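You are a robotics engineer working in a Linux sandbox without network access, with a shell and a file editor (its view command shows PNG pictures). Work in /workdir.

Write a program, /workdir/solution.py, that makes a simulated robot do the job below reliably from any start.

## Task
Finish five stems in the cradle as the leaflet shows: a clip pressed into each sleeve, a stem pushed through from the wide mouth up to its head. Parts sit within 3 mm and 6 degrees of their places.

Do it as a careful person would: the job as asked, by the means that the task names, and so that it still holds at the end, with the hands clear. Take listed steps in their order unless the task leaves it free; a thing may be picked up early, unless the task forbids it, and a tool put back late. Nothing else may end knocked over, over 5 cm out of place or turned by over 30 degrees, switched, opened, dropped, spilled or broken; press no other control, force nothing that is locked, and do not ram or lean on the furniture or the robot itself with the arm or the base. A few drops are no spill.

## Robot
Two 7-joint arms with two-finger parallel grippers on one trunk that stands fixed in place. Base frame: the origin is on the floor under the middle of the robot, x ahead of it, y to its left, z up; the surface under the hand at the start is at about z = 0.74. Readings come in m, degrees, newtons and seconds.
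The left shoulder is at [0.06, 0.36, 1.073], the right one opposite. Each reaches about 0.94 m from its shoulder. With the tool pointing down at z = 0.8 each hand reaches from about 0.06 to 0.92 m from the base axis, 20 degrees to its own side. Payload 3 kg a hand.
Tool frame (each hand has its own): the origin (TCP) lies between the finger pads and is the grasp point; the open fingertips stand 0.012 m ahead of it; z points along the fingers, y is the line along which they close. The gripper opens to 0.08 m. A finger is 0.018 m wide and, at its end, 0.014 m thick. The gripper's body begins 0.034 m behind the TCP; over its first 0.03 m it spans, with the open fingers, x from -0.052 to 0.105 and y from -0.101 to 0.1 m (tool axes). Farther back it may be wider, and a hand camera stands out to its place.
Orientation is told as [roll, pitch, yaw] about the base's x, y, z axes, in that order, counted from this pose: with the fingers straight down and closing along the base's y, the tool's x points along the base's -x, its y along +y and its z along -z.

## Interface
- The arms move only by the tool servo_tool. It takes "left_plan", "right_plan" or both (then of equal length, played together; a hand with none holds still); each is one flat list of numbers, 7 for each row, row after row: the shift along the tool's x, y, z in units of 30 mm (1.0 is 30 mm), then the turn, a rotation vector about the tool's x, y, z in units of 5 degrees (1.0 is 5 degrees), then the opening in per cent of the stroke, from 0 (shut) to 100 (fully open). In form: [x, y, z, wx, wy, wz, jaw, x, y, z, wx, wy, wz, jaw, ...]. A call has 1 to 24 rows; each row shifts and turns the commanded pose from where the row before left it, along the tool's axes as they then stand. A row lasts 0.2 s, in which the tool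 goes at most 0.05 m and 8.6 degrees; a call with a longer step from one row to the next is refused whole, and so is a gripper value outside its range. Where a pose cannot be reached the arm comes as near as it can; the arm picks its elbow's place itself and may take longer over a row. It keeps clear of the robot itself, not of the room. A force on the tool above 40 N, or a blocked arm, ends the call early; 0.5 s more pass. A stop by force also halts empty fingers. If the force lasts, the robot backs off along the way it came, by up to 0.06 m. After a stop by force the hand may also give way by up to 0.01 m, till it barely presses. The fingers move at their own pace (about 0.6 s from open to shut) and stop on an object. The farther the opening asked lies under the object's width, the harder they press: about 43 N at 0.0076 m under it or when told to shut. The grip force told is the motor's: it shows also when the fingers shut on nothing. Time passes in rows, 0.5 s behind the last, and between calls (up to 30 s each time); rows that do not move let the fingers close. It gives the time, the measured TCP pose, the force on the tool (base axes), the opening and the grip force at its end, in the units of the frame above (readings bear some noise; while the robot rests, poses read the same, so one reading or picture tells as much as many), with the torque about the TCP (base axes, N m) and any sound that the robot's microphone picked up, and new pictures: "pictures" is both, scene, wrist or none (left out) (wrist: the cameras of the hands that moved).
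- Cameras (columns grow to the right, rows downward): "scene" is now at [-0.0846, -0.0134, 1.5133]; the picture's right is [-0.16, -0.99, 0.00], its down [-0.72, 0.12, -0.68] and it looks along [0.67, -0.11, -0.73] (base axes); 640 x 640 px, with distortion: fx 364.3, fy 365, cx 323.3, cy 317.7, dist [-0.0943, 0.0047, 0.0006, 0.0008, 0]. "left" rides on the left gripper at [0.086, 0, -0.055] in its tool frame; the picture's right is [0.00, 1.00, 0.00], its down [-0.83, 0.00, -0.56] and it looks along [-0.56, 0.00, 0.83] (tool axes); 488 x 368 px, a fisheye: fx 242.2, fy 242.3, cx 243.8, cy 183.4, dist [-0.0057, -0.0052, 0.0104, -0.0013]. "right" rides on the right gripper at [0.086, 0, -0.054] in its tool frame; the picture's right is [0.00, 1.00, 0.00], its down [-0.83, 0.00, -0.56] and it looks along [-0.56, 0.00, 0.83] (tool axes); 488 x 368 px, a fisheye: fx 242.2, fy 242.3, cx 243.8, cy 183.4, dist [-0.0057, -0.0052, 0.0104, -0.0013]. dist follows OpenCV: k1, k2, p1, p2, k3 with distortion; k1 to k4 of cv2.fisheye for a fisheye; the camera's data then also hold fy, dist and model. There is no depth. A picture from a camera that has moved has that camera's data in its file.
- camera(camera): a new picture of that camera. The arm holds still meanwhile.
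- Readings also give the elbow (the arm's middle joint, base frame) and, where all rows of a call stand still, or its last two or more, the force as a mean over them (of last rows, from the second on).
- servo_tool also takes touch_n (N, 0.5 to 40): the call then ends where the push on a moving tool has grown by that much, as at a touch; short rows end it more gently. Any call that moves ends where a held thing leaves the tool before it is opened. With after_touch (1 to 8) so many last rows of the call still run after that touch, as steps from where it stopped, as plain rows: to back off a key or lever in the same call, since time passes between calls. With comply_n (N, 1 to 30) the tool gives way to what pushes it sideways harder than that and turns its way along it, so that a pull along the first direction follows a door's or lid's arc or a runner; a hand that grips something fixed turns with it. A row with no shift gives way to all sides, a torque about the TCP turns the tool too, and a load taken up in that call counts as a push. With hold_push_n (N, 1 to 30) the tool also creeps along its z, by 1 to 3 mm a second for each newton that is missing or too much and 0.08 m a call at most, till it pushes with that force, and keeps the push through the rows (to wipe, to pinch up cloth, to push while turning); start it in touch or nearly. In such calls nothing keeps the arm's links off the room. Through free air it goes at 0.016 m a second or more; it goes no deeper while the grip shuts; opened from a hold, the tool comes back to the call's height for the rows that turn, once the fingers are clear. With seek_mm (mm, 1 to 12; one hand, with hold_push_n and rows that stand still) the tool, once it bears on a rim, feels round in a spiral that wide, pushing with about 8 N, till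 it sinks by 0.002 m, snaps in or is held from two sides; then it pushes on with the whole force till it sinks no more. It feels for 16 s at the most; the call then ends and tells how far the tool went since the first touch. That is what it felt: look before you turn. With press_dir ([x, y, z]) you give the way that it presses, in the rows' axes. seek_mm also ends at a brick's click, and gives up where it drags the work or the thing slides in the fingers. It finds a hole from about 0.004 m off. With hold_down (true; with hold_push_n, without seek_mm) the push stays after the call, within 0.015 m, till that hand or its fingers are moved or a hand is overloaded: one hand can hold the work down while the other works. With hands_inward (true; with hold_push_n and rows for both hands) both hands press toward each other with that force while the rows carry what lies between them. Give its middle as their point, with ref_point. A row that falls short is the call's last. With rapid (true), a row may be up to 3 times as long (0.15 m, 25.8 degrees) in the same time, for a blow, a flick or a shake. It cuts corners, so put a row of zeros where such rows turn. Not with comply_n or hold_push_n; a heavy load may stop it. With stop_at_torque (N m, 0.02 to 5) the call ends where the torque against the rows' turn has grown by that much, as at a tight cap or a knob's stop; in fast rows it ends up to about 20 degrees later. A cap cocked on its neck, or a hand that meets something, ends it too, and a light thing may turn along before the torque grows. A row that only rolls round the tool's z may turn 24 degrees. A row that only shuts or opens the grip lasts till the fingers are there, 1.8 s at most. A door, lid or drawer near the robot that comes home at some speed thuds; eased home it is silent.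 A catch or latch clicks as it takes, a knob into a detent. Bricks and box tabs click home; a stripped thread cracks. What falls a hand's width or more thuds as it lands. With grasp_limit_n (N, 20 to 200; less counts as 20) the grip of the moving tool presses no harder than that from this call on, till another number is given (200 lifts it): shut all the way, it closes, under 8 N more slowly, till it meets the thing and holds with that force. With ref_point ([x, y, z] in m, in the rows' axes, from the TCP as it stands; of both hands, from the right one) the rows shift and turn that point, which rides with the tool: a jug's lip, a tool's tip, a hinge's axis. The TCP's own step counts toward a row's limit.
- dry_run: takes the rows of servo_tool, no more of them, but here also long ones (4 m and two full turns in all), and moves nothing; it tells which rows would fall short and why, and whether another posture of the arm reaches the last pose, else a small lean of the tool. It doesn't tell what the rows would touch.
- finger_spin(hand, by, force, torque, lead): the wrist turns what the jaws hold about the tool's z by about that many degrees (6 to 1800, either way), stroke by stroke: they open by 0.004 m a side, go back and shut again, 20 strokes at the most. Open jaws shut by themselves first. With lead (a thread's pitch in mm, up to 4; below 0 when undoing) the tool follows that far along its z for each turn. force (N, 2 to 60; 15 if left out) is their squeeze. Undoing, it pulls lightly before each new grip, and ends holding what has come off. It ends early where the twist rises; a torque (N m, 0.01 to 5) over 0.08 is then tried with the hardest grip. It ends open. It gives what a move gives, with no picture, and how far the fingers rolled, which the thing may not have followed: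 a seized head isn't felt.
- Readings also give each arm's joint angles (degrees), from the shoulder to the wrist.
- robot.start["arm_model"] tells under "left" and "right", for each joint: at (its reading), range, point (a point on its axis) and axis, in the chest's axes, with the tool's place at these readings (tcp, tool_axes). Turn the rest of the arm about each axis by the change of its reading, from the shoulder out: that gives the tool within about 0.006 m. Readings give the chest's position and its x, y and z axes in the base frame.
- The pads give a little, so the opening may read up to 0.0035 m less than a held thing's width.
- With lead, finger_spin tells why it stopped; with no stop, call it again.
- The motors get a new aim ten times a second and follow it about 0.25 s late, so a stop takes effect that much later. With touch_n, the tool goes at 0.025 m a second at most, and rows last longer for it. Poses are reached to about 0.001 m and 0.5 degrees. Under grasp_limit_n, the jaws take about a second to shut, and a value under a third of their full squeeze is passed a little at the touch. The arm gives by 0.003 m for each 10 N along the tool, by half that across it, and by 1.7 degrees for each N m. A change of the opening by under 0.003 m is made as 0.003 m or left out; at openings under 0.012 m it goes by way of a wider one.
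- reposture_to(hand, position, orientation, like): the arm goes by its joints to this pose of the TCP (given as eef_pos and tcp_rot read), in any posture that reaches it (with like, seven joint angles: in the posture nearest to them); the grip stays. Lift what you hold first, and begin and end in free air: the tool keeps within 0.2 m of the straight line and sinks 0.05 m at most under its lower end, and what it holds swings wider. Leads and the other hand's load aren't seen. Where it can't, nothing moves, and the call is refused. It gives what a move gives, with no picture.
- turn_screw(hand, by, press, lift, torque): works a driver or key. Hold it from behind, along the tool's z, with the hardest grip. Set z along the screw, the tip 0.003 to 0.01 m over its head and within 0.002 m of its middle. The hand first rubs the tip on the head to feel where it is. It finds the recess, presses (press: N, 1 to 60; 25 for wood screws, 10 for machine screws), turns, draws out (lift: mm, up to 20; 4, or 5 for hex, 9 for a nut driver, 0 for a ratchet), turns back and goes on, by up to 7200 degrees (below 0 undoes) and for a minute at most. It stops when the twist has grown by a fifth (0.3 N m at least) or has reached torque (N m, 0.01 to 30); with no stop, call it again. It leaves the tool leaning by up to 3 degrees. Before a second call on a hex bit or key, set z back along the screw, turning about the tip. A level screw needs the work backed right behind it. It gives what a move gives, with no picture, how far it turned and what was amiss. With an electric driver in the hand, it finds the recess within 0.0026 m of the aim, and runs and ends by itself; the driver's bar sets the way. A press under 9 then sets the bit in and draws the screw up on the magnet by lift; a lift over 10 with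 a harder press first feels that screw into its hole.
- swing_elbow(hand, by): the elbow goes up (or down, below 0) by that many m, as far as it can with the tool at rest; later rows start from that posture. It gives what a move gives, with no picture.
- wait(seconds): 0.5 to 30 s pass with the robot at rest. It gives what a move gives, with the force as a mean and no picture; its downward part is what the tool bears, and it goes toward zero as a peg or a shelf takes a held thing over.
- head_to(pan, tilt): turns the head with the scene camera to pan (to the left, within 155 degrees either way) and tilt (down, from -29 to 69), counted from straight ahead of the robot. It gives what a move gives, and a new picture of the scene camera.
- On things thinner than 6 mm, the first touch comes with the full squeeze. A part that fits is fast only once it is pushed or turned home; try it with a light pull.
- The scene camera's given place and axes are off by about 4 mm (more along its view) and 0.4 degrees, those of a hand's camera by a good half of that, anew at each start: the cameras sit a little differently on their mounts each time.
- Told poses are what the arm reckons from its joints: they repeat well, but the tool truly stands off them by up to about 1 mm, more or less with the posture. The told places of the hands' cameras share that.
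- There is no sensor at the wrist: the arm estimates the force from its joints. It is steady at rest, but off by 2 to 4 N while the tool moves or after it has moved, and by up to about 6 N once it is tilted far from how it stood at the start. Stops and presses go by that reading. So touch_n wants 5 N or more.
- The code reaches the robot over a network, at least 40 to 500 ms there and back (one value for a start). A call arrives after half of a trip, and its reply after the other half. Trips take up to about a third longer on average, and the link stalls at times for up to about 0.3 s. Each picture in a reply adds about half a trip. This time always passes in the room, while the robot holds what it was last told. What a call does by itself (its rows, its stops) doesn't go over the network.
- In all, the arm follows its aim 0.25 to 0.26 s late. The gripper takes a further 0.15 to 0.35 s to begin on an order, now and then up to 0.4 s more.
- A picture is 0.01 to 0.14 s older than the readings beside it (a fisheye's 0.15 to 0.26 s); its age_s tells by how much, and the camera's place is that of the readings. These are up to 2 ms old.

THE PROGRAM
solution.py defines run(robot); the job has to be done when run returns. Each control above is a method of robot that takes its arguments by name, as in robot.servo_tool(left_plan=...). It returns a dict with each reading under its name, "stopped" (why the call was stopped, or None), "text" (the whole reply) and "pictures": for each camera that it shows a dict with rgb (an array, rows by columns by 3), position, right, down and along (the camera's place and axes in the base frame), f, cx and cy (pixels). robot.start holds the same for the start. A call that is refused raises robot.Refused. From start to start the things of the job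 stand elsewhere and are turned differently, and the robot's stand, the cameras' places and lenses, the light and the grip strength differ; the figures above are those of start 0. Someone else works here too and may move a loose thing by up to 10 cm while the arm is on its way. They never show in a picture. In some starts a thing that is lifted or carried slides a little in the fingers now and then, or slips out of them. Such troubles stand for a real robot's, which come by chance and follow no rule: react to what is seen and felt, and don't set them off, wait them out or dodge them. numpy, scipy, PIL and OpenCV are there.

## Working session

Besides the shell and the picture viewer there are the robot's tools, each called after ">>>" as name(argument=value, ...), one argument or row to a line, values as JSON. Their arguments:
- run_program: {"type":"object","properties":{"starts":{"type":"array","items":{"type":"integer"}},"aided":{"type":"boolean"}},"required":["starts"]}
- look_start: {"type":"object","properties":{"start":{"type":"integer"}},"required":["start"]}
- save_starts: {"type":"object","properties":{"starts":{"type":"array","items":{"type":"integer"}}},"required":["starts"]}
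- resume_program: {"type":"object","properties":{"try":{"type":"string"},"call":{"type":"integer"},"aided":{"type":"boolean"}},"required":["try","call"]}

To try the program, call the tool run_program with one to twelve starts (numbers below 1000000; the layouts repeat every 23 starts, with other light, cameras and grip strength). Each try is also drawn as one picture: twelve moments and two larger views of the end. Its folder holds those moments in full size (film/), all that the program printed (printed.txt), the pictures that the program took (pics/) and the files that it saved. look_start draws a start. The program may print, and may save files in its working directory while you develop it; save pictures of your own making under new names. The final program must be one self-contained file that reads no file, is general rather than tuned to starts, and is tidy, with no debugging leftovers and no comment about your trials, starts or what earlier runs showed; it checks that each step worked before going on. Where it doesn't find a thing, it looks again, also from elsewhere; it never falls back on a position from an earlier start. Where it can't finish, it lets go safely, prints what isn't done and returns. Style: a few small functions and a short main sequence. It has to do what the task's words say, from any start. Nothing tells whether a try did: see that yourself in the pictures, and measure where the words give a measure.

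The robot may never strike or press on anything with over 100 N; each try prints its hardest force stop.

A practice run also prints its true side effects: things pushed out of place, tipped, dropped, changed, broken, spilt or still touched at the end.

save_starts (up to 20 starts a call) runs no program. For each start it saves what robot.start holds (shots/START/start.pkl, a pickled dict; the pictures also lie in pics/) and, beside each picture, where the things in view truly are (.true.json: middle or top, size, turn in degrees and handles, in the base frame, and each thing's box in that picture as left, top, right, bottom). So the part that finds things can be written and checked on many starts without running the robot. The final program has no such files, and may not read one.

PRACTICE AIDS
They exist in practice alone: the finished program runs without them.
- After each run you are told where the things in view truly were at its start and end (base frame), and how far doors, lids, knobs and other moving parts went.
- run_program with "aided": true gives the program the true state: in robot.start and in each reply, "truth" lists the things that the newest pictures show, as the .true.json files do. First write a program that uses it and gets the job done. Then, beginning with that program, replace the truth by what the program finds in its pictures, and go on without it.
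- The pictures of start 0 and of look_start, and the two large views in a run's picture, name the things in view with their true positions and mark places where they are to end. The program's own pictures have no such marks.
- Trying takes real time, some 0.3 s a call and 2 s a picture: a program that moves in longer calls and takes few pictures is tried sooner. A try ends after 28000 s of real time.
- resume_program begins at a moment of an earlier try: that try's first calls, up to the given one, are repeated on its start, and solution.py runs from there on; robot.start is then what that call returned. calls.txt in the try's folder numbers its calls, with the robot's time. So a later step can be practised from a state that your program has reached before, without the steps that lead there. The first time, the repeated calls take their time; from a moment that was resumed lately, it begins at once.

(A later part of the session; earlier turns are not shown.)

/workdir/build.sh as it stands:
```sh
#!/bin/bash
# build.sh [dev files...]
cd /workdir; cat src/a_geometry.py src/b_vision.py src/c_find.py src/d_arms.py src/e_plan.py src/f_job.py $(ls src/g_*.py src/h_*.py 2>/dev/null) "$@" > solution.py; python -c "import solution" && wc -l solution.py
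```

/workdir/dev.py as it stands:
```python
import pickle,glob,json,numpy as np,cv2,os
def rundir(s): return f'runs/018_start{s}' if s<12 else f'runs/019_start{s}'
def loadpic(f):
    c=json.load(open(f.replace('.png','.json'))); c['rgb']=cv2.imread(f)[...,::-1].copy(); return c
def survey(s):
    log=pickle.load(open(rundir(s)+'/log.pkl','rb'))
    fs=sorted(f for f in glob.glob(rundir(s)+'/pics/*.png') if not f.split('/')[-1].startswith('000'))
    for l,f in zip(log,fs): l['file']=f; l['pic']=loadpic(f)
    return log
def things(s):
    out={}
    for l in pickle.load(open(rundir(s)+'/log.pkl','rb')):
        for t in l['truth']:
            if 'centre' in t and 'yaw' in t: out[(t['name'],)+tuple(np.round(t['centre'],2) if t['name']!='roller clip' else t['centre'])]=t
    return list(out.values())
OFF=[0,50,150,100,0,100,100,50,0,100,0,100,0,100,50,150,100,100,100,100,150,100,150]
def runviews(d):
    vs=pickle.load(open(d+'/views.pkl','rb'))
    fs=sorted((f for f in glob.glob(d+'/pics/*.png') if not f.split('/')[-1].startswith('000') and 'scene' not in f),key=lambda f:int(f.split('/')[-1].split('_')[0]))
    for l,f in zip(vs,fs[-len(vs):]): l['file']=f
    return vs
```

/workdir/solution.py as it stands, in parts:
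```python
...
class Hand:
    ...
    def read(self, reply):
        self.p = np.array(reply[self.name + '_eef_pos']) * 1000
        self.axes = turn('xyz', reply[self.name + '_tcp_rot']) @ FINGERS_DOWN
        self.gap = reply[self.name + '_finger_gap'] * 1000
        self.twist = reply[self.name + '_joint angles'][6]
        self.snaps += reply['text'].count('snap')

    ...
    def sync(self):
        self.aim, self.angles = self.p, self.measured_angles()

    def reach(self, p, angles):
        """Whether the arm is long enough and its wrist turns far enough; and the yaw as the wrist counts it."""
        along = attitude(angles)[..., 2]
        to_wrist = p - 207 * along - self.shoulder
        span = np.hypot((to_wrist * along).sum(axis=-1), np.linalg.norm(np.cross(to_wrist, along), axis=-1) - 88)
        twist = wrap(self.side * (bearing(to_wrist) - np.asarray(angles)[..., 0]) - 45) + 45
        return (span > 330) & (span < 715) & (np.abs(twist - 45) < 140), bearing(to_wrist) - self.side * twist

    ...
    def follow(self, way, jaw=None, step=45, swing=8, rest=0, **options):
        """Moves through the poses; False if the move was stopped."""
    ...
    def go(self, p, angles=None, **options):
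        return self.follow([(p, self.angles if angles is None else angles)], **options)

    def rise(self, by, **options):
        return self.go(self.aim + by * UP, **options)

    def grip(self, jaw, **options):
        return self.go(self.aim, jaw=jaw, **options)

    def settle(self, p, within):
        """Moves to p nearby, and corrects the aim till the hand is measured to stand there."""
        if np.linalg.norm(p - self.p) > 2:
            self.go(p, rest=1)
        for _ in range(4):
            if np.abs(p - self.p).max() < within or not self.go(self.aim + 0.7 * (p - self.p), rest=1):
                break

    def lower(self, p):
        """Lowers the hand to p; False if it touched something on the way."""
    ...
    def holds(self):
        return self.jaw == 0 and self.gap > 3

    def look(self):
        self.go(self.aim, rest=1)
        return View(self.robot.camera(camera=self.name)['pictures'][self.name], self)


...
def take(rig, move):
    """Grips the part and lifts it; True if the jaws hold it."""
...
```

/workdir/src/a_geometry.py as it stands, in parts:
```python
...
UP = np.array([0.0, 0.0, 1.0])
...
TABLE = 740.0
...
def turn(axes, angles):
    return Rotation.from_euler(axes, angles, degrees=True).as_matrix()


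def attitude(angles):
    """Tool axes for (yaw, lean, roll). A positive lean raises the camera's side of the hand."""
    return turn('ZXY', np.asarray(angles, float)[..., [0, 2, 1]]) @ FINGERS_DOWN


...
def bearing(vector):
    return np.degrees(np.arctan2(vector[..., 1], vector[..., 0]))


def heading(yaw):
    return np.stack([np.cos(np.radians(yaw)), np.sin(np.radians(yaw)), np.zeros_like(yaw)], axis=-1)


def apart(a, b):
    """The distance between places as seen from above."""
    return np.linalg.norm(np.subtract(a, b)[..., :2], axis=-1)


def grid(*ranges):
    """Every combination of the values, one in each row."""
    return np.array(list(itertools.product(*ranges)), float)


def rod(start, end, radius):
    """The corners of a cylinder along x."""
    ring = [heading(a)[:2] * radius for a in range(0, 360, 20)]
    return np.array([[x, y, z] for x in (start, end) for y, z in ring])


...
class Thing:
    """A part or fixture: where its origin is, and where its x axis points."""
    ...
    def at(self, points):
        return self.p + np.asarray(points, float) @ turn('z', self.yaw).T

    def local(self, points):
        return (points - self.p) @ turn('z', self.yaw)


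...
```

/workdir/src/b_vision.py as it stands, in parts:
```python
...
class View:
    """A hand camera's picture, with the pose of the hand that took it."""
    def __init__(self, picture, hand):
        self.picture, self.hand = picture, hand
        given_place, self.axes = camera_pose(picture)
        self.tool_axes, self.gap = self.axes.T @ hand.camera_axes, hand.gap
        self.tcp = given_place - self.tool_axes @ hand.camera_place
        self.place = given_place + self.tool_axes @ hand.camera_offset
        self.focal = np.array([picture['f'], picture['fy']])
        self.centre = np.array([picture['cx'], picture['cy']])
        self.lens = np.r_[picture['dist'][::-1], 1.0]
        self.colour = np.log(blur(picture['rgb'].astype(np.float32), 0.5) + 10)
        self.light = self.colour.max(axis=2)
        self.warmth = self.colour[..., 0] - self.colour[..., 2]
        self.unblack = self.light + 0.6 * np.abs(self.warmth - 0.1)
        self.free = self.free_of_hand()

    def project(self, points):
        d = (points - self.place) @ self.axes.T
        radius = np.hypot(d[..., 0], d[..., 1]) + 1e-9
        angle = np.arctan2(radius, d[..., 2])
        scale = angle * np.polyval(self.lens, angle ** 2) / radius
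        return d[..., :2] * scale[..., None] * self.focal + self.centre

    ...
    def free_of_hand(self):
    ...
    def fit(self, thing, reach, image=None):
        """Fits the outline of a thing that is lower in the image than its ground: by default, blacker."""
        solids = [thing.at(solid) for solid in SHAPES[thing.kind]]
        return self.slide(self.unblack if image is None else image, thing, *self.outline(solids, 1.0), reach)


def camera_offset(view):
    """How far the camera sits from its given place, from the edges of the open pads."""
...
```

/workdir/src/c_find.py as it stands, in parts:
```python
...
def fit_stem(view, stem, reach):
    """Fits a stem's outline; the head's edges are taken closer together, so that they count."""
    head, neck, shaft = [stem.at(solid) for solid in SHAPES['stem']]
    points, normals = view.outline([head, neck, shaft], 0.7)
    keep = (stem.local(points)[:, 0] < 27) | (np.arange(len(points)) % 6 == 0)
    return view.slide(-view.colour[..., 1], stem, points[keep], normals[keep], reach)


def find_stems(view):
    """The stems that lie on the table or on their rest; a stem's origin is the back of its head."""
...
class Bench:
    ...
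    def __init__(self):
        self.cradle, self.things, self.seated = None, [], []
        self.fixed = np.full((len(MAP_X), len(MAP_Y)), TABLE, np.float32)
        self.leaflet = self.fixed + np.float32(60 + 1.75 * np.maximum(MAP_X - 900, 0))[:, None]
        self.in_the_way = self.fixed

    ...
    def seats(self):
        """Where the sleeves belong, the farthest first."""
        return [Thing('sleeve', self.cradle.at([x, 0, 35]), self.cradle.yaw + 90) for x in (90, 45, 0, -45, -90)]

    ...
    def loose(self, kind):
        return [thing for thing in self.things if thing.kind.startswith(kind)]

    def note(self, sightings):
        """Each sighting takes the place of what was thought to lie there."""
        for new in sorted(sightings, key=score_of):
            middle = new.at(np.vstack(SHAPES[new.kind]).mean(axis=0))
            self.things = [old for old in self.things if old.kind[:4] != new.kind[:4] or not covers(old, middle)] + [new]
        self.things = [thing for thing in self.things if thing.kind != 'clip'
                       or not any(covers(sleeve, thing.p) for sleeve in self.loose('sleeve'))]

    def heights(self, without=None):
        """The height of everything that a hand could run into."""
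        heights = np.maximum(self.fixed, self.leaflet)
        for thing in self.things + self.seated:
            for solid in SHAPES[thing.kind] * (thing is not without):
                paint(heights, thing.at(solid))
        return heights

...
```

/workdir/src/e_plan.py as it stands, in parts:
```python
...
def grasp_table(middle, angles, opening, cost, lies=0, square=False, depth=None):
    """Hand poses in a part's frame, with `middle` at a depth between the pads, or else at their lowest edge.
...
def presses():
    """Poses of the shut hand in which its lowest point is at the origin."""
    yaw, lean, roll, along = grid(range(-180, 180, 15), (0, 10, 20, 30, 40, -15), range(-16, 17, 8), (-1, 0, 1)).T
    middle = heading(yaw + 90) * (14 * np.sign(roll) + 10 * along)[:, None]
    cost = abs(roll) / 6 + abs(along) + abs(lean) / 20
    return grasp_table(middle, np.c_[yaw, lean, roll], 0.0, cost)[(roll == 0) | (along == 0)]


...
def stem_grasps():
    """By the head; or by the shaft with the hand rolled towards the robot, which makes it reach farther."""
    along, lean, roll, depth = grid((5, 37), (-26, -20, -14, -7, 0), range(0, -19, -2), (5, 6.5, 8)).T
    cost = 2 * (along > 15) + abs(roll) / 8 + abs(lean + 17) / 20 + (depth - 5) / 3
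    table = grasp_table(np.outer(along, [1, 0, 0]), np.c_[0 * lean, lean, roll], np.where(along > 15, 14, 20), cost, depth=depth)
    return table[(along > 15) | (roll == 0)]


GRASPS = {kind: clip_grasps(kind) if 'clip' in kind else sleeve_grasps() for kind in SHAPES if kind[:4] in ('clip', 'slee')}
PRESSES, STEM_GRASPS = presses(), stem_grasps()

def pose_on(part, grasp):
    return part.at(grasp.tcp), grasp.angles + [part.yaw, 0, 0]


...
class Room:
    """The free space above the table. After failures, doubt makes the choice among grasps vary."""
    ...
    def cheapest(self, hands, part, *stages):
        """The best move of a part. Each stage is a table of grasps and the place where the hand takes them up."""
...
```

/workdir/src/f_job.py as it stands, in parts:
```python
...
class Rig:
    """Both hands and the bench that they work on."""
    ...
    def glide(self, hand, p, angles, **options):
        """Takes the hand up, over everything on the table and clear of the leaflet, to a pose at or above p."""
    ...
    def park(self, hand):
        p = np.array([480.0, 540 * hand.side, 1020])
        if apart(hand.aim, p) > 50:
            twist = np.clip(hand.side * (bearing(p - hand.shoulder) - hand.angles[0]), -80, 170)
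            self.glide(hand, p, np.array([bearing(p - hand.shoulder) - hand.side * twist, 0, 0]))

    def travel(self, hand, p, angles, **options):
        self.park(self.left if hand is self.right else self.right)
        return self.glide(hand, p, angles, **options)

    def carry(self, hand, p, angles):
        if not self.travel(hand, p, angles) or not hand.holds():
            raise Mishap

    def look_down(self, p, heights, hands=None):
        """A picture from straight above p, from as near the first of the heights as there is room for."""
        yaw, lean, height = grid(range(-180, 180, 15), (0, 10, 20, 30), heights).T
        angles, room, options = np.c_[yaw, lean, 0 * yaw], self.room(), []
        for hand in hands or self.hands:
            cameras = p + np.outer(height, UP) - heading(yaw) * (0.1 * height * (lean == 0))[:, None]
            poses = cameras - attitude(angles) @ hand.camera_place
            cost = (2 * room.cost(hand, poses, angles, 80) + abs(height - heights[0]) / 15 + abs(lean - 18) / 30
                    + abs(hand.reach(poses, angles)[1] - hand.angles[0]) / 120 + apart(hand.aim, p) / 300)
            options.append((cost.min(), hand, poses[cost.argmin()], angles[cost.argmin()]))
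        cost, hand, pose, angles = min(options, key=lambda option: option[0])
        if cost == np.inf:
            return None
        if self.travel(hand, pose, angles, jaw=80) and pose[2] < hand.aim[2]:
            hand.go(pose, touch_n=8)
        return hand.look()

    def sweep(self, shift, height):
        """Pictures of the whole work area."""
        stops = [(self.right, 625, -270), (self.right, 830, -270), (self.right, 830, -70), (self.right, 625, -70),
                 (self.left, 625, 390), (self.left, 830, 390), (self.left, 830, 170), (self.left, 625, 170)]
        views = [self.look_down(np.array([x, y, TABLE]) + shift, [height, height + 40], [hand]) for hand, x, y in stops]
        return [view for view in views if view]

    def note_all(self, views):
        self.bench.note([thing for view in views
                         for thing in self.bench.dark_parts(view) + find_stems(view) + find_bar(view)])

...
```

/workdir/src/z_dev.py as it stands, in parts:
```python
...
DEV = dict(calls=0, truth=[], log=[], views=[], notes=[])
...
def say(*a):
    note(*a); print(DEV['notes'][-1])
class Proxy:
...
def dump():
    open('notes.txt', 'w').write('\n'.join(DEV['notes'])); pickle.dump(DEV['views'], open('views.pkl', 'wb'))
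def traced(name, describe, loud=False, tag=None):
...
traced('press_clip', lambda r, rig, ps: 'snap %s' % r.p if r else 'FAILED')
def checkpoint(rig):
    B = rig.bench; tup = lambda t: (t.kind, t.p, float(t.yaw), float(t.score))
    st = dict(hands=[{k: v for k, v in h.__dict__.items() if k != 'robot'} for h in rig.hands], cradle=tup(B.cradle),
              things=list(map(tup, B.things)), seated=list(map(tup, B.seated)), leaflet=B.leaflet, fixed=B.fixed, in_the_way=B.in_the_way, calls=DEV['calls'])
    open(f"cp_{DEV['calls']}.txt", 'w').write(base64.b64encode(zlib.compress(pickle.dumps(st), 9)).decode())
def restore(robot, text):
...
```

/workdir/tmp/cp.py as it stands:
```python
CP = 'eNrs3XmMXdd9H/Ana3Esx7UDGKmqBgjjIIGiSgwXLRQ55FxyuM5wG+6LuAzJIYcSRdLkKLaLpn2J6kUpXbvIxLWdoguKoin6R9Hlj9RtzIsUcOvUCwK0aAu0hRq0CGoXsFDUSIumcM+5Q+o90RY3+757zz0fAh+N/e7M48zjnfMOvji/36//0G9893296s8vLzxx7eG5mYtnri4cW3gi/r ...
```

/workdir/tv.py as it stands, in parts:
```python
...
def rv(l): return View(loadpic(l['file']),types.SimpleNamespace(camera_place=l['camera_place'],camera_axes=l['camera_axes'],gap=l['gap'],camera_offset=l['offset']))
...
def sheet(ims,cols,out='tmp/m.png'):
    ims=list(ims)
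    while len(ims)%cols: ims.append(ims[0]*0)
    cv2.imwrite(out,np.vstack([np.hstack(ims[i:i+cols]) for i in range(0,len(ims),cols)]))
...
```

```bash
cd /workdir; cat > sub.py <<'E'
def sub(f,a,b,n=1):
    f='src/'+f if not f.startswith('src/') else f
    s=open(f).read(); assert a in s,(f,a); open(f,'w').write(s.replace(a,b) if n==0 else s.replace(a,b,n))
def between(f,a,b,new):
    f='src/'+f; s=open(f).read(); i=s.index(a); j=s.index(b,i) if b else len(s); open(f,'w').write(s[:i]+new+s[j:])
E
python - <<'E'
from sub import *
sub('a_geometry.py',"""    'bar':""","""    'tip': [rod(0, 9, 2.7), rod(9, 15, 1.6), rod(15, 22, 2.5)],
    'rest': [grid((55, 175), (-95, 95), (0, 12))],
    'bar':""")
sub('e_plan.py',"np.where(along > 15, 14, 20)","np.where(along > 15, 14, 18)")
sub('e_plan.py','''GRASPS = {kind''','''def pushes():
    """Poses of the shut hand in which a fingertip's corner stands behind a stem's head, beside the cord."""
    yaw, lean = grid((90, 100, 110), (25, 35, 40, 45, 50)).T
    table = grasp_table(np.array([0, 1.5, 0]), np.c_[yaw, lean, 0 * yaw], 0.0, abs(lean - 40) / 15 + (yaw - 90) / 20, depth=12 + 0 * yaw)
    table.tcp -= attitude(table.angles) @ [8.7, -14, 0]
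    return table


GRASPS = {kind''')
sub('e_plan.py',"PRESSES, STEM_GRASPS = presses(), stem_grasps()","PRESSES, STEM_GRASPS, PUSHES = presses(), stem_grasps(), pushes()")
between('f_job.py','    def travel(','    def carry(','''    def travel(self, hand, p, angles, **options):
        other = self.left if hand is self.right else self.right
        if not other.holds():
            self.park(other)
        return self.glide(hand, p, angles, **options)

''')
between('f_job.py','    def look_down(','    def sweep(','''    def look_at(self, p, offsets, hands=None):
        """A picture of p, with the camera at one of the offsets from it: by choice, as far off as the first."""
        yaw, lean, index = grid(range(-180, 180, 15), range(0, 51, 10), range(len(offsets))).T
        angles, offsets = np.c_[yaw, lean, 0 * yaw], offsets[index.astype(int)]
        axes, distance = attitude(angles), np.linalg.norm(offsets, axis=1)
        askew = np.degrees(np.arccos(np.clip((axes @ [0.31, 0, -0.95] * offsets).sum(axis=1) / distance, -1, 1)))
        room, options = self.room(), []
        for hand in hands or self.hands:
            poses = p + offsets - axes @ hand.camera_place
            cost = (abs(distance - distance[0]) / 15 + np.where(askew < 24, askew / 25, np.inf)
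                    + abs(hand.reach(poses, angles)[1] - hand.angles[0]) / 120 + apart(hand.aim, p) / 300)
            cost[askew < 24] += 2 * room.cost(hand, poses[askew < 24], angles[askew < 24], 80)
            options.append((cost.min(), hand, poses[cost.argmin()], angles[cost.argmin()]))
        cost, hand, pose, angles = min(options, key=lambda option: option[0])
        if cost == np.inf:
            return None
        if self.travel(hand, pose, angles, jaw=80) and pose[2] < hand.aim[2]:
            hand.go(pose, touch_n=8)
        return hand.look()

    def look_down(self, p, heights, hands=None):
        return self.look_at(p, np.outer(heights, UP), hands)

''')
E
cat > src/h_stems.py <<'E'


# ---------------------------------------------------------------- stems

def stem_in(sleeve, short=0):
    """A stem on a sleeve's axis, short of home by so much."""
    return Thing('stem', sleeve.at([-49.5 - short, 0, 0]), sleeve.yaw)


def look_across(rig, hand, stem, along):
    """Pictures of a place on a stem, from above and from the side."""
    views = [rig.look_at(stem.at([along, 0, 0]), grid((0, 45, 90), sides, (135, 160)) @ turn('z', stem.yaw).T, [hand])
             for sides in ((0, -20, 20), (-115, 115))]
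    if not all(views):
        raise Mishap
    return views


def triangulate(above, side, points):
    """Where points of a stem are that one view shows: the other view's line of the shaft tells their heights."""
    yaw = bearing(points[1] - points[0])
    middle = np.mean(points[:2], axis=0)
    line = side.fit(Thing('shaft', middle, yaw), [0, 15, 7], side.unlike_stem)
    if line.score < 0.3:
        raise Mishap
    normal, rays = np.cross(line.p - side.place, heading(line.yaw)), points - above.place
    return above.place + rays * ((side.place - above.place) @ normal / (rays @ normal))[:, None]


def inspect_stem(rig, stem):
    """Looks closely at a loose stem, and gives it as it lies now."""
    above, side = look_across(rig, rig.right, stem, 45)
    rig.bench.things.remove(stem)
    stems = find_stems(above)
    rig.bench.note(stems)
    seen = min(stems, key=lambda seen: apart(seen.p, stem.p), default=None)
    if not seen or apart(seen.p, stem.p) > 25:
        raise Mishap
    seen.p = triangulate(above, side, seen.at(grid((25, 150, 0), [0], [0])))[2]
    return seen


def plan_stem(rig, stem, sleeve, doubt):
    """The best grasp, and how far short of home the arm's reach makes it let go."""
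    room = Room(rig.bench.heights(stem), doubt)
    moves = []
    for short in (14, 45, 60, 75, 90, 105):
        stages = [(STEM_GRASPS, place) for place in (stem, stem_in(sleeve, 230), stem_in(sleeve, short))]
        move = room.cheapest([rig.right], stem, *stages)
        moves.append(replace(move, cost=move.cost + short / 25 + (short / 80) ** 4))
    return min(moves, key=cost_of)


def fetch_stem(rig, sleeve):
    """Gets a stem into the right hand, pointing the way of the sleeve."""
    bench, hand = rig.bench, rig.right
    if not bench.loose('stem'):
        rig.note_all(rig.sweep(np.array([20, 0, 0]), 210))
    moves = [plan_stem(rig, stem, sleeve, bench.doubt) for stem in bench.loose('stem')]
    if not moves:
        raise Mishap
    stem = min(moves, key=lambda move: move.cost - move.part.p[1] / 60).part
    move = plan_stem(rig, inspect_stem(rig, stem), sleeve, bench.doubt)
    if move.cost == np.inf or not take(rig, move):
        raise Mishap
    high = np.r_[min(hand.aim[0], 620), hand.aim[1], TABLE + 135]
    turned = np.r_[hand.reach(high, move.end[1])[1], move.end[1][1:]]
    hand.follow([(np.r_[hand.aim[:2], high[2]], hand.angles), (high, hand.angles), (high, turned)], step=25, swing=3)
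    return move


def sight_stem(rig, expected, sleeve):
    """Looks at the held stem: a point near its head, the hinge of its tip, and the tip's end."""
    above, side = look_across(rig, rig.left, expected, 185)
    line = above.fit(Thing('shaft', expected.at([140, 0, 0]), expected.yaw), [0, 15, 5], above.unlike_stem)
    tips = [above.fit(Thing('tip', line.at([63, 0, 0]), line.yaw + bend), [12, 0, 8], above.warmth) for bend in range(-30, 31, 12)]
    tip = max(tips, key=score_of)
    if min(line.score, tip.score) < 0.3:
        raise Mishap
    points = triangulate(above, side, np.array([line.at([-55, 0, 0]), tip.p, tip.at([22, 0, 0])]))
    return points


def thread(rig, move, sleeve):
    """Aims the held stem's tip at the sleeve's mouth, and pushes the stem in as far as the hand can."""
    hand, (end, angles) = move.hand, move.end
    forward = heading(sleeve.yaw)
    ready = stem_in(sleeve, 232)
    start = end + ready.p - move.goal.p
    if not hand.follow([(np.r_[start[:2], hand.aim[2]], hand.angles), (start, hand.angles)], step=25, rest=1):
        raise Mishap
    hand.settle(start, 0.7)
    rear, hinge, tip = sight_stem(rig, ready, sleeve)
    rig.park(rig.left)
    held = hand.aim
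    way = [(held + sleeve.at([-44, 0, 0]) - tip, hand.angles), (held + sleeve.at([-29, 0, 0]) - tip, hand.angles),
           (held + sleeve.at([-46, 0, 0]) - hinge, hand.angles)]
    hand.follow(way[:1], step=4, rest=1)
    hand.follow(way[1:], step=3, touch_n=8)
    hand.go(end + 16 * forward * (move.grasp.opening > 15) + held - start - 0.5 * UP, touch_n=7)
    hand.grip(hand.gap + 8)
    hand.go(hand.aim - 25 * hand.axes[:, 2], step=8)


def shortfall(rig, sleeve, short):
    """How far the stem in a sleeve is short of home, from a picture of its head."""
    view = rig.look_down(stem_in(sleeve, short).at([15, 0, 0]), [120, 150, 190])
    return fit_stem(view, stem_in(sleeve, short), [14, 2, 1])


def push_home(rig, sleeve, stem):
    """Pushes the stem on with a fingertip."""
    behind = replace(stem, p=stem.at([-6, 0, 0]))
    move = rig.room().cheapest(rig.hands, stem, (PUSHES, behind), (PUSHES, stem_in(sleeve, 3)))
    hand, (p, angles) = move.hand, move.start
    if move.cost < np.inf and rig.travel(hand, p, angles, jaw=0) and hand.lower(p):
        hand.go(hand.aim + move.end[0] - p + 6 * heading(sleeve.yaw), touch_n=6)
        hand.go(hand.p - 3 * heading(sleeve.yaw))
    hand.rise(25, step=10)
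E
python - <<'E'
import sys; sys.path.insert(0,'/workdir')
from sub import *
sub('b_vision.py',"        self.free = self.free_of_hand()","        self.unlike_stem = -self.colour[..., 1]\n        self.free = self.free_of_hand()")
sub('c_find.py',"self.cradle, self.things, self.seated = None, [], []","self.cradle, self.things, self.seated, self.doubt = None, [], [], 0")
sub('z_dev.py',"def checkpoint(rig):",'''def tr(name, near):
    ts = [t for t in DEV['truth'] if t['name'] == name]
    if not ts: return 'none'
    t = min(ts, key=lambda t: np.linalg.norm(np.array(t.get('pivot', t['centre'])) * 1000 - near))
    return f"{np.array(t['pivot']) * 1000} bend {t['now']} ax {t['axis']}" if 'pivot' in t else f"{np.array(t['centre']) * 1000} y{t['yaw']} t{t['tilt']} z{t['foot_top_z']}"
traced('inspect_stem', lambda r, *a: f"{r.p} mid {r.at([101.5, 0, 0])} {r.yaw:.1f} s{r.score:.2f} true {tr('bare stem', r.at([101.5, 0, 0]))}", tag=lambda *a: 'stem')
traced('fetch_stem', lambda m, *a: f'{m.cost:.1f} {m.grasp.angles} o{m.grasp.opening:.0f} goal {m.goal.p}')
traced('sight_stem', lambda r, *a: f"{r[0]} {r[1]} {r[2]} true {tr('white tip', r[1])} | {tr('bare stem', r[0])}", tag=lambda *a: 'held')
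traced('shortfall', lambda r, rig, sl, *a: f"{r.p} mid {r.at([101.5, 0, 0])} {r.yaw:.1f} s{r.score:.2f} true {tr('bare stem', r.at([101.5, 0, 0]))} sleeve {tr('bare sleeve', sl.p)}", tag=lambda *a: 'head')
def checkpoint(rig):''')
E
cat > src/x3.py <<'E'

def run(robot):
    robot = Proxy(robot)
    try:
        rig = restore(robot, CP); B = rig.bench
        for k in rig.hands: k.read(robot.start); k.sync()
        for sleeve in B.seats():
            move = fetch_stem(rig, sleeve); checkpoint(rig)
            thread(rig, move, sleeve)
            short = -sleeve.local(move.goal.p)[0] - 49.5
            stem = shortfall(rig, sleeve, short if short > 20 else 0)
            if apart(stem.p, stem_in(sleeve).p) > 2:
                push_home(rig, sleeve, stem)
                stem = shortfall(rig, sleeve, 0)
            B.seated.append(stem)
        rig.look_down(B.cradle.p, [170, 200])
    finally:
        dump()
E
echo "CP = '$(cat runs/026_start3/cp_405.txt)'" > tmp/cp.py; ./build.sh src/z_dev.py tmp/cp.py src/x3.py; python - <<'E'
from solution import *
r=restore(None,CP); print([(t.kind,t.p,round(t.yaw)) for t in r.bench.things], r.bench.cradle); print(PUSHES.tcp[:5])
E
```

```text
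1257 solution.py
[('stem', array([640.7, -57.1, 755. ]), -9), ('stem', array([633.4, -88.6, 755. ]), -11), ('stem', array([ 626.7, -121.9,  755. ]), -12), ('stem', array([ 620.1, -155.2,  755. ]), -13), ('stem', array([ 614. , -186.7,  755. ]), -15), ('bar', array([595.5,  82.7, 740. ]), 90)] Thing(kind='cradle', p=array([770.,  33., 740.]), yaw=0.0, score=0.0)
[[-14.   14.5   7.2]
 [-14.   15.5   4.8]
 [-14.   15.9   3.6]
 [-14.   16.1   2.3]
 [-14.   16.3   1. ]]
```

>>> resume_program(
  try="026_start3",
  call=405,
  aided=true,
)

```text
start 3: the program crashed; ended at 805 s after 49 calls; force stops 1, the hardest at 47 N; side effects: none; picture: runs/027_start3/film.png
truly, at the start (base frame, m): bare sleeve middle [0.741, 0.37, 0.748], turned -170.0 degrees; bare stem middle [0.741, -0.073, 0.755], turned -9.0 degrees; bare sleeve middle [0.606, 0.259, 0.748], turned 20.0 degrees; bare stem middle [0.733, -0.108, 0.755], turned -11.0 degrees; bare sleeve middle [0.669, 0.428, 0.748], turned -99.0 degrees; bare stem middle [0.726, -0.143, 0.755], turned -12.0 degrees; bare sleeve middle [0.652, 0.321, 0.748], turned 165.0 degrees; bare stem middle [0.719, -0.178, 0.755], turned -13.0 degrees; bare sleeve middle [0.79, 0.259, 0.748], turned 165.0 degrees; bare stem middle [0.712, -0.213, 0.755], turned -15.0 degrees; tied white cord middle [0.57, -0.086, 0.745]; tied white cord middle [0.562, -0.121, 0.744]; tied white cord middle [0.577, -0.055, 0.745]; tied white cord middle [0.554, -0.155, 0.743]; tied white cord middle [0.547, -0.186, 0.742]; clip bar middle [0.597, 0.083, 0.746], turned -90.0 degrees
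truly, at the end (base frame, m): bare sleeve middle [0.724, 0.034, 0.776], turned 90.0 degrees; bare stem middle [0.743, -0.066, 0.758], turned -19.0 degrees; bare sleeve middle [0.68, 0.034, 0.776], turned 90.0 degrees; bare stem middle [0.733, -0.108, 0.755], turned -11.0 degrees; bare sleeve middle [0.77, 0.033, 0.776], turned 90.0 degrees; bare stem middle [0.871, -0.116, 0.744], turned 90.0 degrees; bare sleeve middle [0.86, 0.033, 0.776], turned 90.0 degrees; bare stem middle [0.719, -0.178, 0.755], turned -13.0 degrees; bare sleeve middle [0.814, 0.034, 0.776], turned 90.0 degrees; bare stem middle [0.712, -0.213, 0.755], turned -15.0 degrees; roller clip middle [0.755, 0.121, 0.75], turned -73.0 degrees; roller clip middle [0.808, 0.094, 0.75], turned 151.0 degrees; roller clip middle [0.636, 0.21, 0.742], turned -68.0 degrees; roller clip middle [0.555, -0.069, 0.742], turned -80.0 degrees; roller clip middle [0.606, -0.064, 0.742], turned 149.0 degrees; stem rest middle [0.739, -0.145, 0.746], turned -102.0 degrees
truly, parts that move: white tip turns from 0 (shut) to 90 (open) degrees: 4 at the start, 4 to 86.5 on the way, 76.3 at the end; flat brown box lid flap turns from 90 (shut) to 0 (open) degrees: 0 at the start, 0 to 0 on the way, 0 at the end; flat brown box right lid wing turns from 90 (shut) to 0 (open) degrees: 0 at the start, 0 to 0 on the way, 0 at the end; flat brown box right back ear turns from 90 (shut) to 0 (open) degrees: 0 at the start, 0 to 0 on the way, 0 at the end; flat brown box lid turns from 90 (shut) to 0 (open) degrees: 0 at the start, 0 to 0 on the way, 0 at the end; white tip turns from 0 (shut) to 90 (open) degrees: 86.5 at the start, 86.5 to 86.5 on the way, 86.5 at the end; white tip turns from 0 (shut) to 90 (open) degrees: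 76.3 at the start, 76.3 to 76.3 on the way, 76.3 at the end; white tip turns from 0 (shut) to 90 (open) degrees: -7 at the start, -7 to -7 on the way, -7 at the end
[454] ## MISHAP in inspect_stem
[454] ## MISHAP in fetch_stem
Traceback (most recent call last):
  File "solution.py", line 1247, in run
    move = fetch_stem(rig, sleeve); checkpoint(rig)
  File "solution.py", line 1199, in g
    try: r = f(*a, **k)
             ~^^^^^^^^^
  File "solution.py", line 1093, in fetch_stem
    move = plan_stem(rig, inspect_stem(rig, stem), sleeve, bench.doubt)
                          ~~~~~~~~~~~~^^^^^^^^^^^
  File "solution.py", line 1199, in g
    try: r = f(*a, **k)
             ~^^^^^^^^^
  File "solution.py", line 1068, in inspect_stem
    raise Mishap
<run_path>.Mishap
```

```bash
cd /workdir; cut -c1-230 runs/027_start3/notes.txt
```

```text
[406] r 17 [627.2 -87.2 816.3] [ -0.1  19.9 135.1] F [0.3 0.3 2.5] gap 80.1   
[407] r 1 [627.  -87.1 810.3] [ -0.2  19.9 135.1] F [ 0.7 -0.2  2.9] gap 80.1 {'touch_n': 8}  
[408] r 2 [626.9 -87.1 810.3] [ -0.1  19.8 135.1] F [ 0.9 -0.4  3. ] gap 80.1   
[410] r 10 [ 646.8 -158.9  835.7] [-0.2  0.  90.1] F [1.1 1.4 1.1] gap 80.1   
[411] r 2 [ 646.8 -158.6  835.8] [-0.2  0.1 90.1] F [0.7 1.2 1.2] gap 80.1   
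[412] ## inspect_stem [ 627. -122.  754.] mid [ 726.4 -142.1  754. ] -11.5 s0.66 true [ 726. -143.  755.] y-12.0 t0 z[0.751, 0.759] 18s
[413] r 17 [ 662.2 -126.5  831.5] [-18.5 -13.5  -7.1] F [ 0.2 -0.3  0.5] gap 13.8   
[414] r 2 [ 662.  -127.   769.5] [-18.5 -13.5  -7. ] F [-0.1  0.5  3.4] gap 13.8 {'touch_n': 6}  
[415] r 1 [ 662.1 -126.9  760. ] [-18.5 -13.5  -7. ] F [-0.4 -0.2  3.3] gap 13.8 {'touch_n': 6}  
[416] r 1 [ 662.  -127.   759.9] [-18.5 -13.5  -7. ] F [-0.1  0.4  3.1] gap 4.9 {'grasp_limit_n': 30}  
[417] r 3 [ 661.9 -127.2  784.7] [-18.5 -13.5  -7. ] F [0.4 1.4 1.1] gap 4.9   
[417] ## take True gap 4.9 16s
[418] r 24 [ 620.5 -126.7  875.2] [-18.5 -13.3  46.5] F [ 0.2 -0.6  1.4] gap 4.9   
[419] r 16 [ 619.9 -127.4  875.4] [-18.6 -13.3  94. ] F [1.4 0.6 0.5] gap 5.1   
[419] ## fetch_stem 8.8 [ -0. -14. -18.] o14 goal [860.  -76.5 775. ] 55s
[420] r 16 [ 858.  -213.7  780.8] [-18.7 -13.3  94.5] F [1.5 1.9 0.9] gap 5.1   
[421] l 24 [650.9 238.3 909.6] [ 10.1   6.7 -32.9] F [-1.2 -0.2  0.2] gap 79.6   
[422] l 20 [794.6 -59.9 830.5] [   0.3   19.4 -178. ] F [-0.1  0.5  0.1] gap 79.6   ['left hand out of reach, approached as far as the arm can: row 19 (row 19: the arm would meet the other arm; short by 0.005 m and 2.0 degrees)']
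[423] l 2 [794.6 -60.  831. ] [   0.5   19.5 -177.8] F [-0.4 -0.3  0.4] gap 79.6   
[425] l 7 [794.6 -60.  831. ] [   0.5   19.5 -177.8] F [-0.4 -0.4  0.4] gap 79.6   ['left hand out of reach, approached as far as the arm can: row 3 (row 3: the arm would meet the other arm; short by 0.017 m and 8.0 degrees)']
[426] l 2 [794.6 -60.  831. ] [   0.5   19.4 -177.8] F [-0.4 -0.3  0.4] gap 79.6   
[427] ## sight_stem [857.  -53.  919.2] [857.1 -57.5 913.1] [857.1 -57.5 913.3] true [ 818. -200.  755.] bend 8.0 ax [0.0, 0.0, 1.0] | [ 859. -149.  777.] y91.0 t14 z[0.77, 0.785] 29s
[428] l 22 [ 480.3  540.1 1022.2] [   0.     0.4 -146.8] F [ 1.1 -0.3 -2.4] gap 79.6   
[429] r 24 [ 859.2 -205.4  757.5] [-18.  -12.5  94.2] F [-1.7  0.2  4.6] gap 5.1  stopped in row 13 (right hand): the force on the tool passed its limit at 47 N (the readings are from after the stop); the commanded pose is now the
[430] r 24 [ 859.2 -205.6  757.5] [-18.1 -12.5  94.2] F [ 1.1 -0.1  1.9] gap 5.1 {'touch_n': 8} stopped in row 3 (right hand): the force on the tool changed by as much as was asked; the commanded pose now lies on the row's line, a
[431] r 4 [ 859.1 -172.5  761.8] [-18.1 -12.5  94.1] F [ 0.9 -1.2  1.3] gap 5.1 {'touch_n': 7} stopped in row 2 (right hand): the force on the tool changed by as much as was asked; the commanded pose now lies on the row's line, as
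[432] r 1 [ 859.  -171.3  761.9] [-18.1 -12.5  94.1] F [ 0.6 -0.3  1.1] gap 13.1   
[433] r 4 [ 852.2 -178.   785.4] [-18.1 -12.5  94.1] F [ 1.3  0.3 -0.7] gap 13.1   
[434] r 13 [806.5 -29.9 816.2] [ -0.2  19.9 150.2] F [ 1.2 -0.7  2.3] gap 80.1   
[435] r 1 [806.8 -29.8 814.9] [ -0.2  19.9 150.2] F [ 0.8 -0.3  2.7] gap 80.1 {'touch_n': 8}  
[436] r 2 [806.8 -29.8 814.9] [ -0.2  19.9 150.2] F [ 1.1 -0.2  2.8] gap 80.1   
[437] ## shortfall [857.3 -88.7 775. ] mid [854.9  12.8 775. ] 91.4 s0.08 true [ 871. -116.  744.] y90.0 t0 z[0.739, 0.749] sleeve [860.  33. 776.] y90.0 t0 z[0.767, 0.784] 7s
[438] r 8 [ 842.3 -108.8  816.9] [  -0.4   34.9 -178.7] F [-0.1  0.5  2.1] gap 0.0   
[439] r 1 [ 842.2 -108.8  788.7] [  -0.4   34.8 -178.8] F [-0.3  0.8  3.6] gap 0.0 {'touch_n': 6}  
[440] r 1 [ 842.3 -108.4  780. ] [  -0.4   34.8 -178.8] F [0.8 1.4 3.7] gap 0.0 {'touch_n': 6}  
[441] r 2 [844.  -27.3 779.8] [  -0.3   34.8 -178.8] F [1.7 0.1 2.7] gap 0.0 {'touch_n': 6}  
[442] r 1 [844.3 -29.7 779.9] [  -0.4   34.9 -178.8] F [2.  1.1 2.1] gap 0.0   
[443] r 3 [843.7 -30.  804.7] [  -0.3   34.8 -178.8] F [1.5 0.1 1.7] gap 0.0   
[444] r 5 [798.1  -0.  816.6] [   0.1   19.8 -179.7] F [0.6 0.3 1.6] gap 79.7   
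[445] r 1 [798.3  -1.3 814.9] [   0.1   19.9 -179.8] F [0.4 1.  2.1] gap 79.7 {'touch_n': 8}  
[446] r 2 [798.3  -1.2 815.1] [   0.1   19.9 -179.8] F [0.3 1.1 1.9] gap 79.7   
[447] ## shortfall [857.  -22.9 775. ] mid [858.3  78.6 775. ] 89.3 s0.11 true [743. -66. 758.] y-19.0 t90 z[0.746, 0.769] sleeve [860.  33. 776.] y90.0 t0 z[0.767, 0.784] 6s
[448] r 8 [624.2 -63.3 816.6] [   0.    19.9 -179.8] F [0.9 0.3 1.6] gap 79.7   
[449] r 1 [624.4 -63.6 809.6] [   0.1   19.9 -179.7] F [0.5 0.5 1.7] gap 79.7 {'touch_n': 8}  
[450] r 2 [624.3 -63.4 809.8] [   0.1   19.9 -179.8] F [0.5 0.2 1.9] gap 79.7   
[452] r 15 [670.3 -92.3 836.3] [-0.1  0.1 90.1] F [ 1.5  0.2 -0.4] gap 79.7   
[453] r 2 [670.1 -92.4 836. ] [-0.1  0.1 90.1] F [ 1.5  0.2 -0.6] gap 79.7   
[454] ## MISHAP in inspect_stem
[454] ## MISHAP in fetch_stem
```

View /workdir/runs/027_start3/film.png

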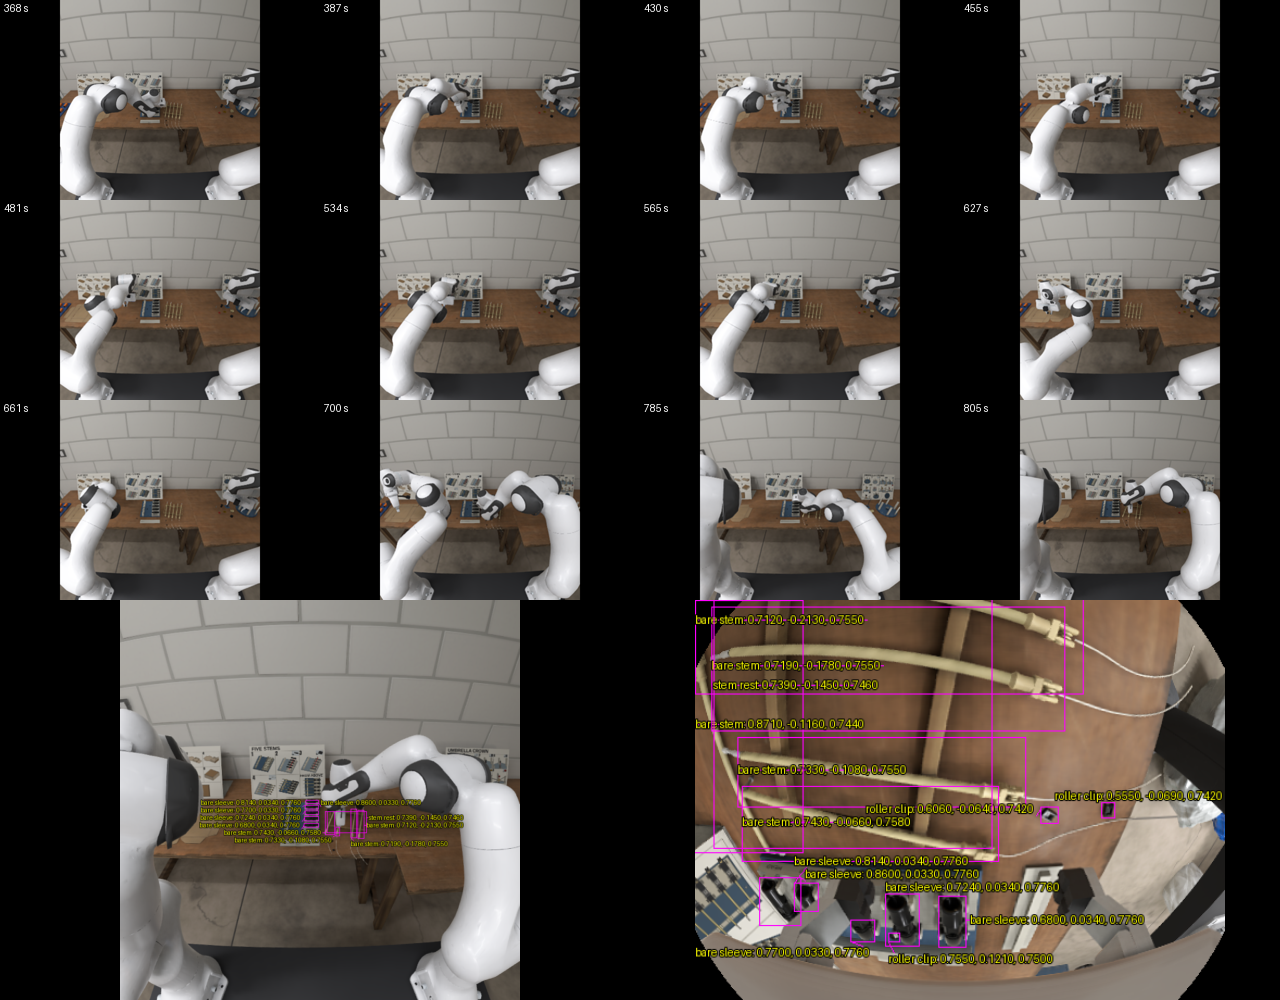

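```bash
cd /workdir; cat > src/x4.py <<'E'

def run(robot):
    robot = Proxy(robot)
    try:
        rig = Rig(robot); R = rig.right; B = rig.bench
        v = rig.look_down(np.array([690, -140, 755.]), [230], [R]); R.camera_offset = camera_offset(v)[0]
        v = View(v.picture, R); stems = sorted(find_stems(v), key=lambda s: s.p[1]); B.note(stems); say(len(stems))
        for stem, (roll, off, limit) in zip(stems, [(0, 0, 30), (0, 1, 30), (-18, 0, 30), (0, -1, 200), (0, 1, 200)]):
            stem = inspect_stem(rig, min(B.loose('stem'), key=lambda s: apart(s.p, stem.p)))
            g = grasp_table(np.array([[37., off, 0]]), np.array([[0, -14., roll]]), 14, 0, depth=np.array([7.]))[0]
            p, a = pose_on(stem, g); DEV['tag'] = 'roll'
            rig.travel(R, p, a, jaw=14); R.lower(p); R.settle(p, 0.3); R.look(); t0 = tr('bare stem', stem.at([101, 0, 0]))
            R.grip(0, grasp_limit_n=limit); R.look(); t1 = tr('bare stem', stem.at([101, 0, 0]))
            R.rise(25, step=10); R.look(); t2 = tr('bare stem', stem.at([101, 0, 25]))
            R.rise(-25, step=10); R.grip(14); R.look(); t3 = tr('bare stem', stem.at([101, 0, 0]))
            say(roll, off, limit, stem.local(R.p) - g.tcp, t0, '|', t1, '|', t2, '|', t3)
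            R.rise(30)
    finally:
        dump()
E
./build.sh src/z_dev.py src/x4.py
```

```text
1257 solution.py
```

>>> run_program(
  starts=[3],
  aided=true,
)

```text
start 3: the program crashed; ended at 57 s after 37 calls; force stops 0; side effects: none; picture: runs/028_start3/film.png
truly, at the start (base frame, m): bare sleeve middle [0.741, 0.37, 0.748], turned -170.0 degrees; bare stem middle [0.741, -0.073, 0.755], turned -9.0 degrees; bare sleeve middle [0.606, 0.259, 0.748], turned 20.0 degrees; bare stem middle [0.733, -0.108, 0.755], turned -11.0 degrees; bare sleeve middle [0.669, 0.428, 0.748], turned -99.0 degrees; bare stem middle [0.726, -0.143, 0.755], turned -12.0 degrees; bare sleeve middle [0.652, 0.321, 0.748], turned 165.0 degrees; bare stem middle [0.719, -0.178, 0.755], turned -13.0 degrees; bare sleeve middle [0.79, 0.259, 0.748], turned 165.0 degrees; bare stem middle [0.712, -0.213, 0.755], turned -15.0 degrees; tied white cord middle [0.57, -0.086, 0.745]; tied white cord middle [0.562, -0.121, 0.744]; tied white cord middle [0.577, -0.055, 0.745]; tied white cord middle [0.554, -0.155, 0.743]; tied white cord middle [0.547, -0.186, 0.742]; clip bar middle [0.597, 0.083, 0.746], turned -90.0 degrees
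truly, at the end (base frame, m): bare sleeve middle [0.741, 0.37, 0.748], turned -170.0 degrees; bare stem middle [0.741, -0.073, 0.755], turned -9.0 degrees; bare sleeve middle [0.606, 0.259, 0.748], turned 20.0 degrees; bare stem middle [0.733, -0.108, 0.755], turned -11.0 degrees; bare sleeve middle [0.669, 0.428, 0.748], turned -99.0 degrees; bare stem middle [0.726, -0.143, 0.755], turned -12.0 degrees; bare sleeve middle [0.652, 0.321, 0.748], turned 165.0 degrees; bare stem middle [0.719, -0.178, 0.755], turned -13.0 degrees; bare sleeve middle [0.79, 0.259, 0.748], turned 165.0 degrees; bare stem middle [0.711, -0.214, 0.755], turned -15.0 degrees; roller clip middle [0.555, -0.069, 0.742], turned -80.0 degrees; roller clip middle [0.606, -0.064, 0.742], turned 149.0 degrees; stem rest middle [0.739, -0.146, 0.746], turned -102.0 degrees; tied white cord middle [0.55, -0.188, 0.742]; tied white cord middle [0.554, -0.155, 0.743]; white tip middle [0.821, -0.244, 0.755], turned to -4.9 degrees (shut 0.0, open 90.0)
truly, parts that move: flat brown box right lid wing turns from 90 (shut) to 0 (open) degrees: 0 at the start, 0 to 0 on the way, 0 at the end; white tip turns from 0 (shut) to 90 (open) degrees: 8 at the start, -5 to 8 on the way, -4.9 at the end; white tip turns from 0 (shut) to 90 (open) degrees: 8 at the start, 8 to 8 on the way, 8 at the end; white tip turns from 0 (shut) to 90 (open) degrees: -4.9 at the start, -4.9 to -4.9 on the way, -4.9 at the end
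[4] 5
[30] 0 0 30 [-0.2 -0.3 -0.4] [ 712. -213.  755.] y-15.0 t0 z[0.751, 0.759] | [ 711. -214.  756.] y-14.0 t1 z[0.751, 0.761] | [ 711. -214.  781.] y-15.0 t1 z[0.776, 0.786] | [ 711. -214.  755.] y-15.0 t0 z[0.751, 0.759]
[37] ## MISHAP in inspect_stem
Traceback (most recent call last):
  File "solution.py", line 1247, in run
    stem = inspect_stem(rig, min(B.loose('stem'), key=lambda s: apart(s.p, stem.p)))
  File "solution.py", line 1199, in g
    try: r = f(*a, **k)
             ~^^^^^^^^^
  File "solution.py", line 1068, in inspect_stem
    raise Mishap
<run_path>.Mishap
```

```bash
cd /workdir; cat > t17.py <<'E'
from tv import *
vs=runviews('runs/028_start3'); ims=[]
for l in vs:
    if l['tag']=='stem' or l is vs[0]:
        v=rv(l); st=find_stems(v); print(l['call'],v.place,[(s.p.round(),round(s.yaw),round(s.score,2)) for s in st])
        im=v.picture['rgb'][...,::-1].copy()
        for s in st: cv2.polylines(im,[v.project(s.at(grid(range(0,204,20),[0],[0]))).round().astype(np.int32)],False,(0,0,255))
        ims.append(im)
ims+= [cv2.imread(l['file']) for l in vs if l['tag']=='roll'][2:3]
sheet(ims,3)
E
python t17.py
```

```text
4 [ 690.1 -140.4  985.1] [(array([640., -56., 755.]), -9, np.float32(0.59)), (array([ 614., -185.,  755.]), -14, np.float32(0.67)), (array([ 620., -154.,  755.]), -12, np.float32(0.67)), (array([634., -87., 755.]), -11, np.float32(0.64)), (array([ 627., -121.,  755.]), -11, np.float32(0.7))]
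7 [ 653.4 -201.4  892.3] [(array([ 611., -187.,  755.]), -15, np.float32(0.64)), (array([ 619., -156.,  755.]), -13, np.float32(0.54))]
10 [ 628.2 -314.5  891.9] []
34 [ 659.9 -168.2  892.7] [(array([ 612., -188.,  755.]), -14, np.float32(0.61))]
37 [ 638.6 -282.7  892. ] [(array([ 613., -189.,  755.]), -15, np.float32(0.53))]
```

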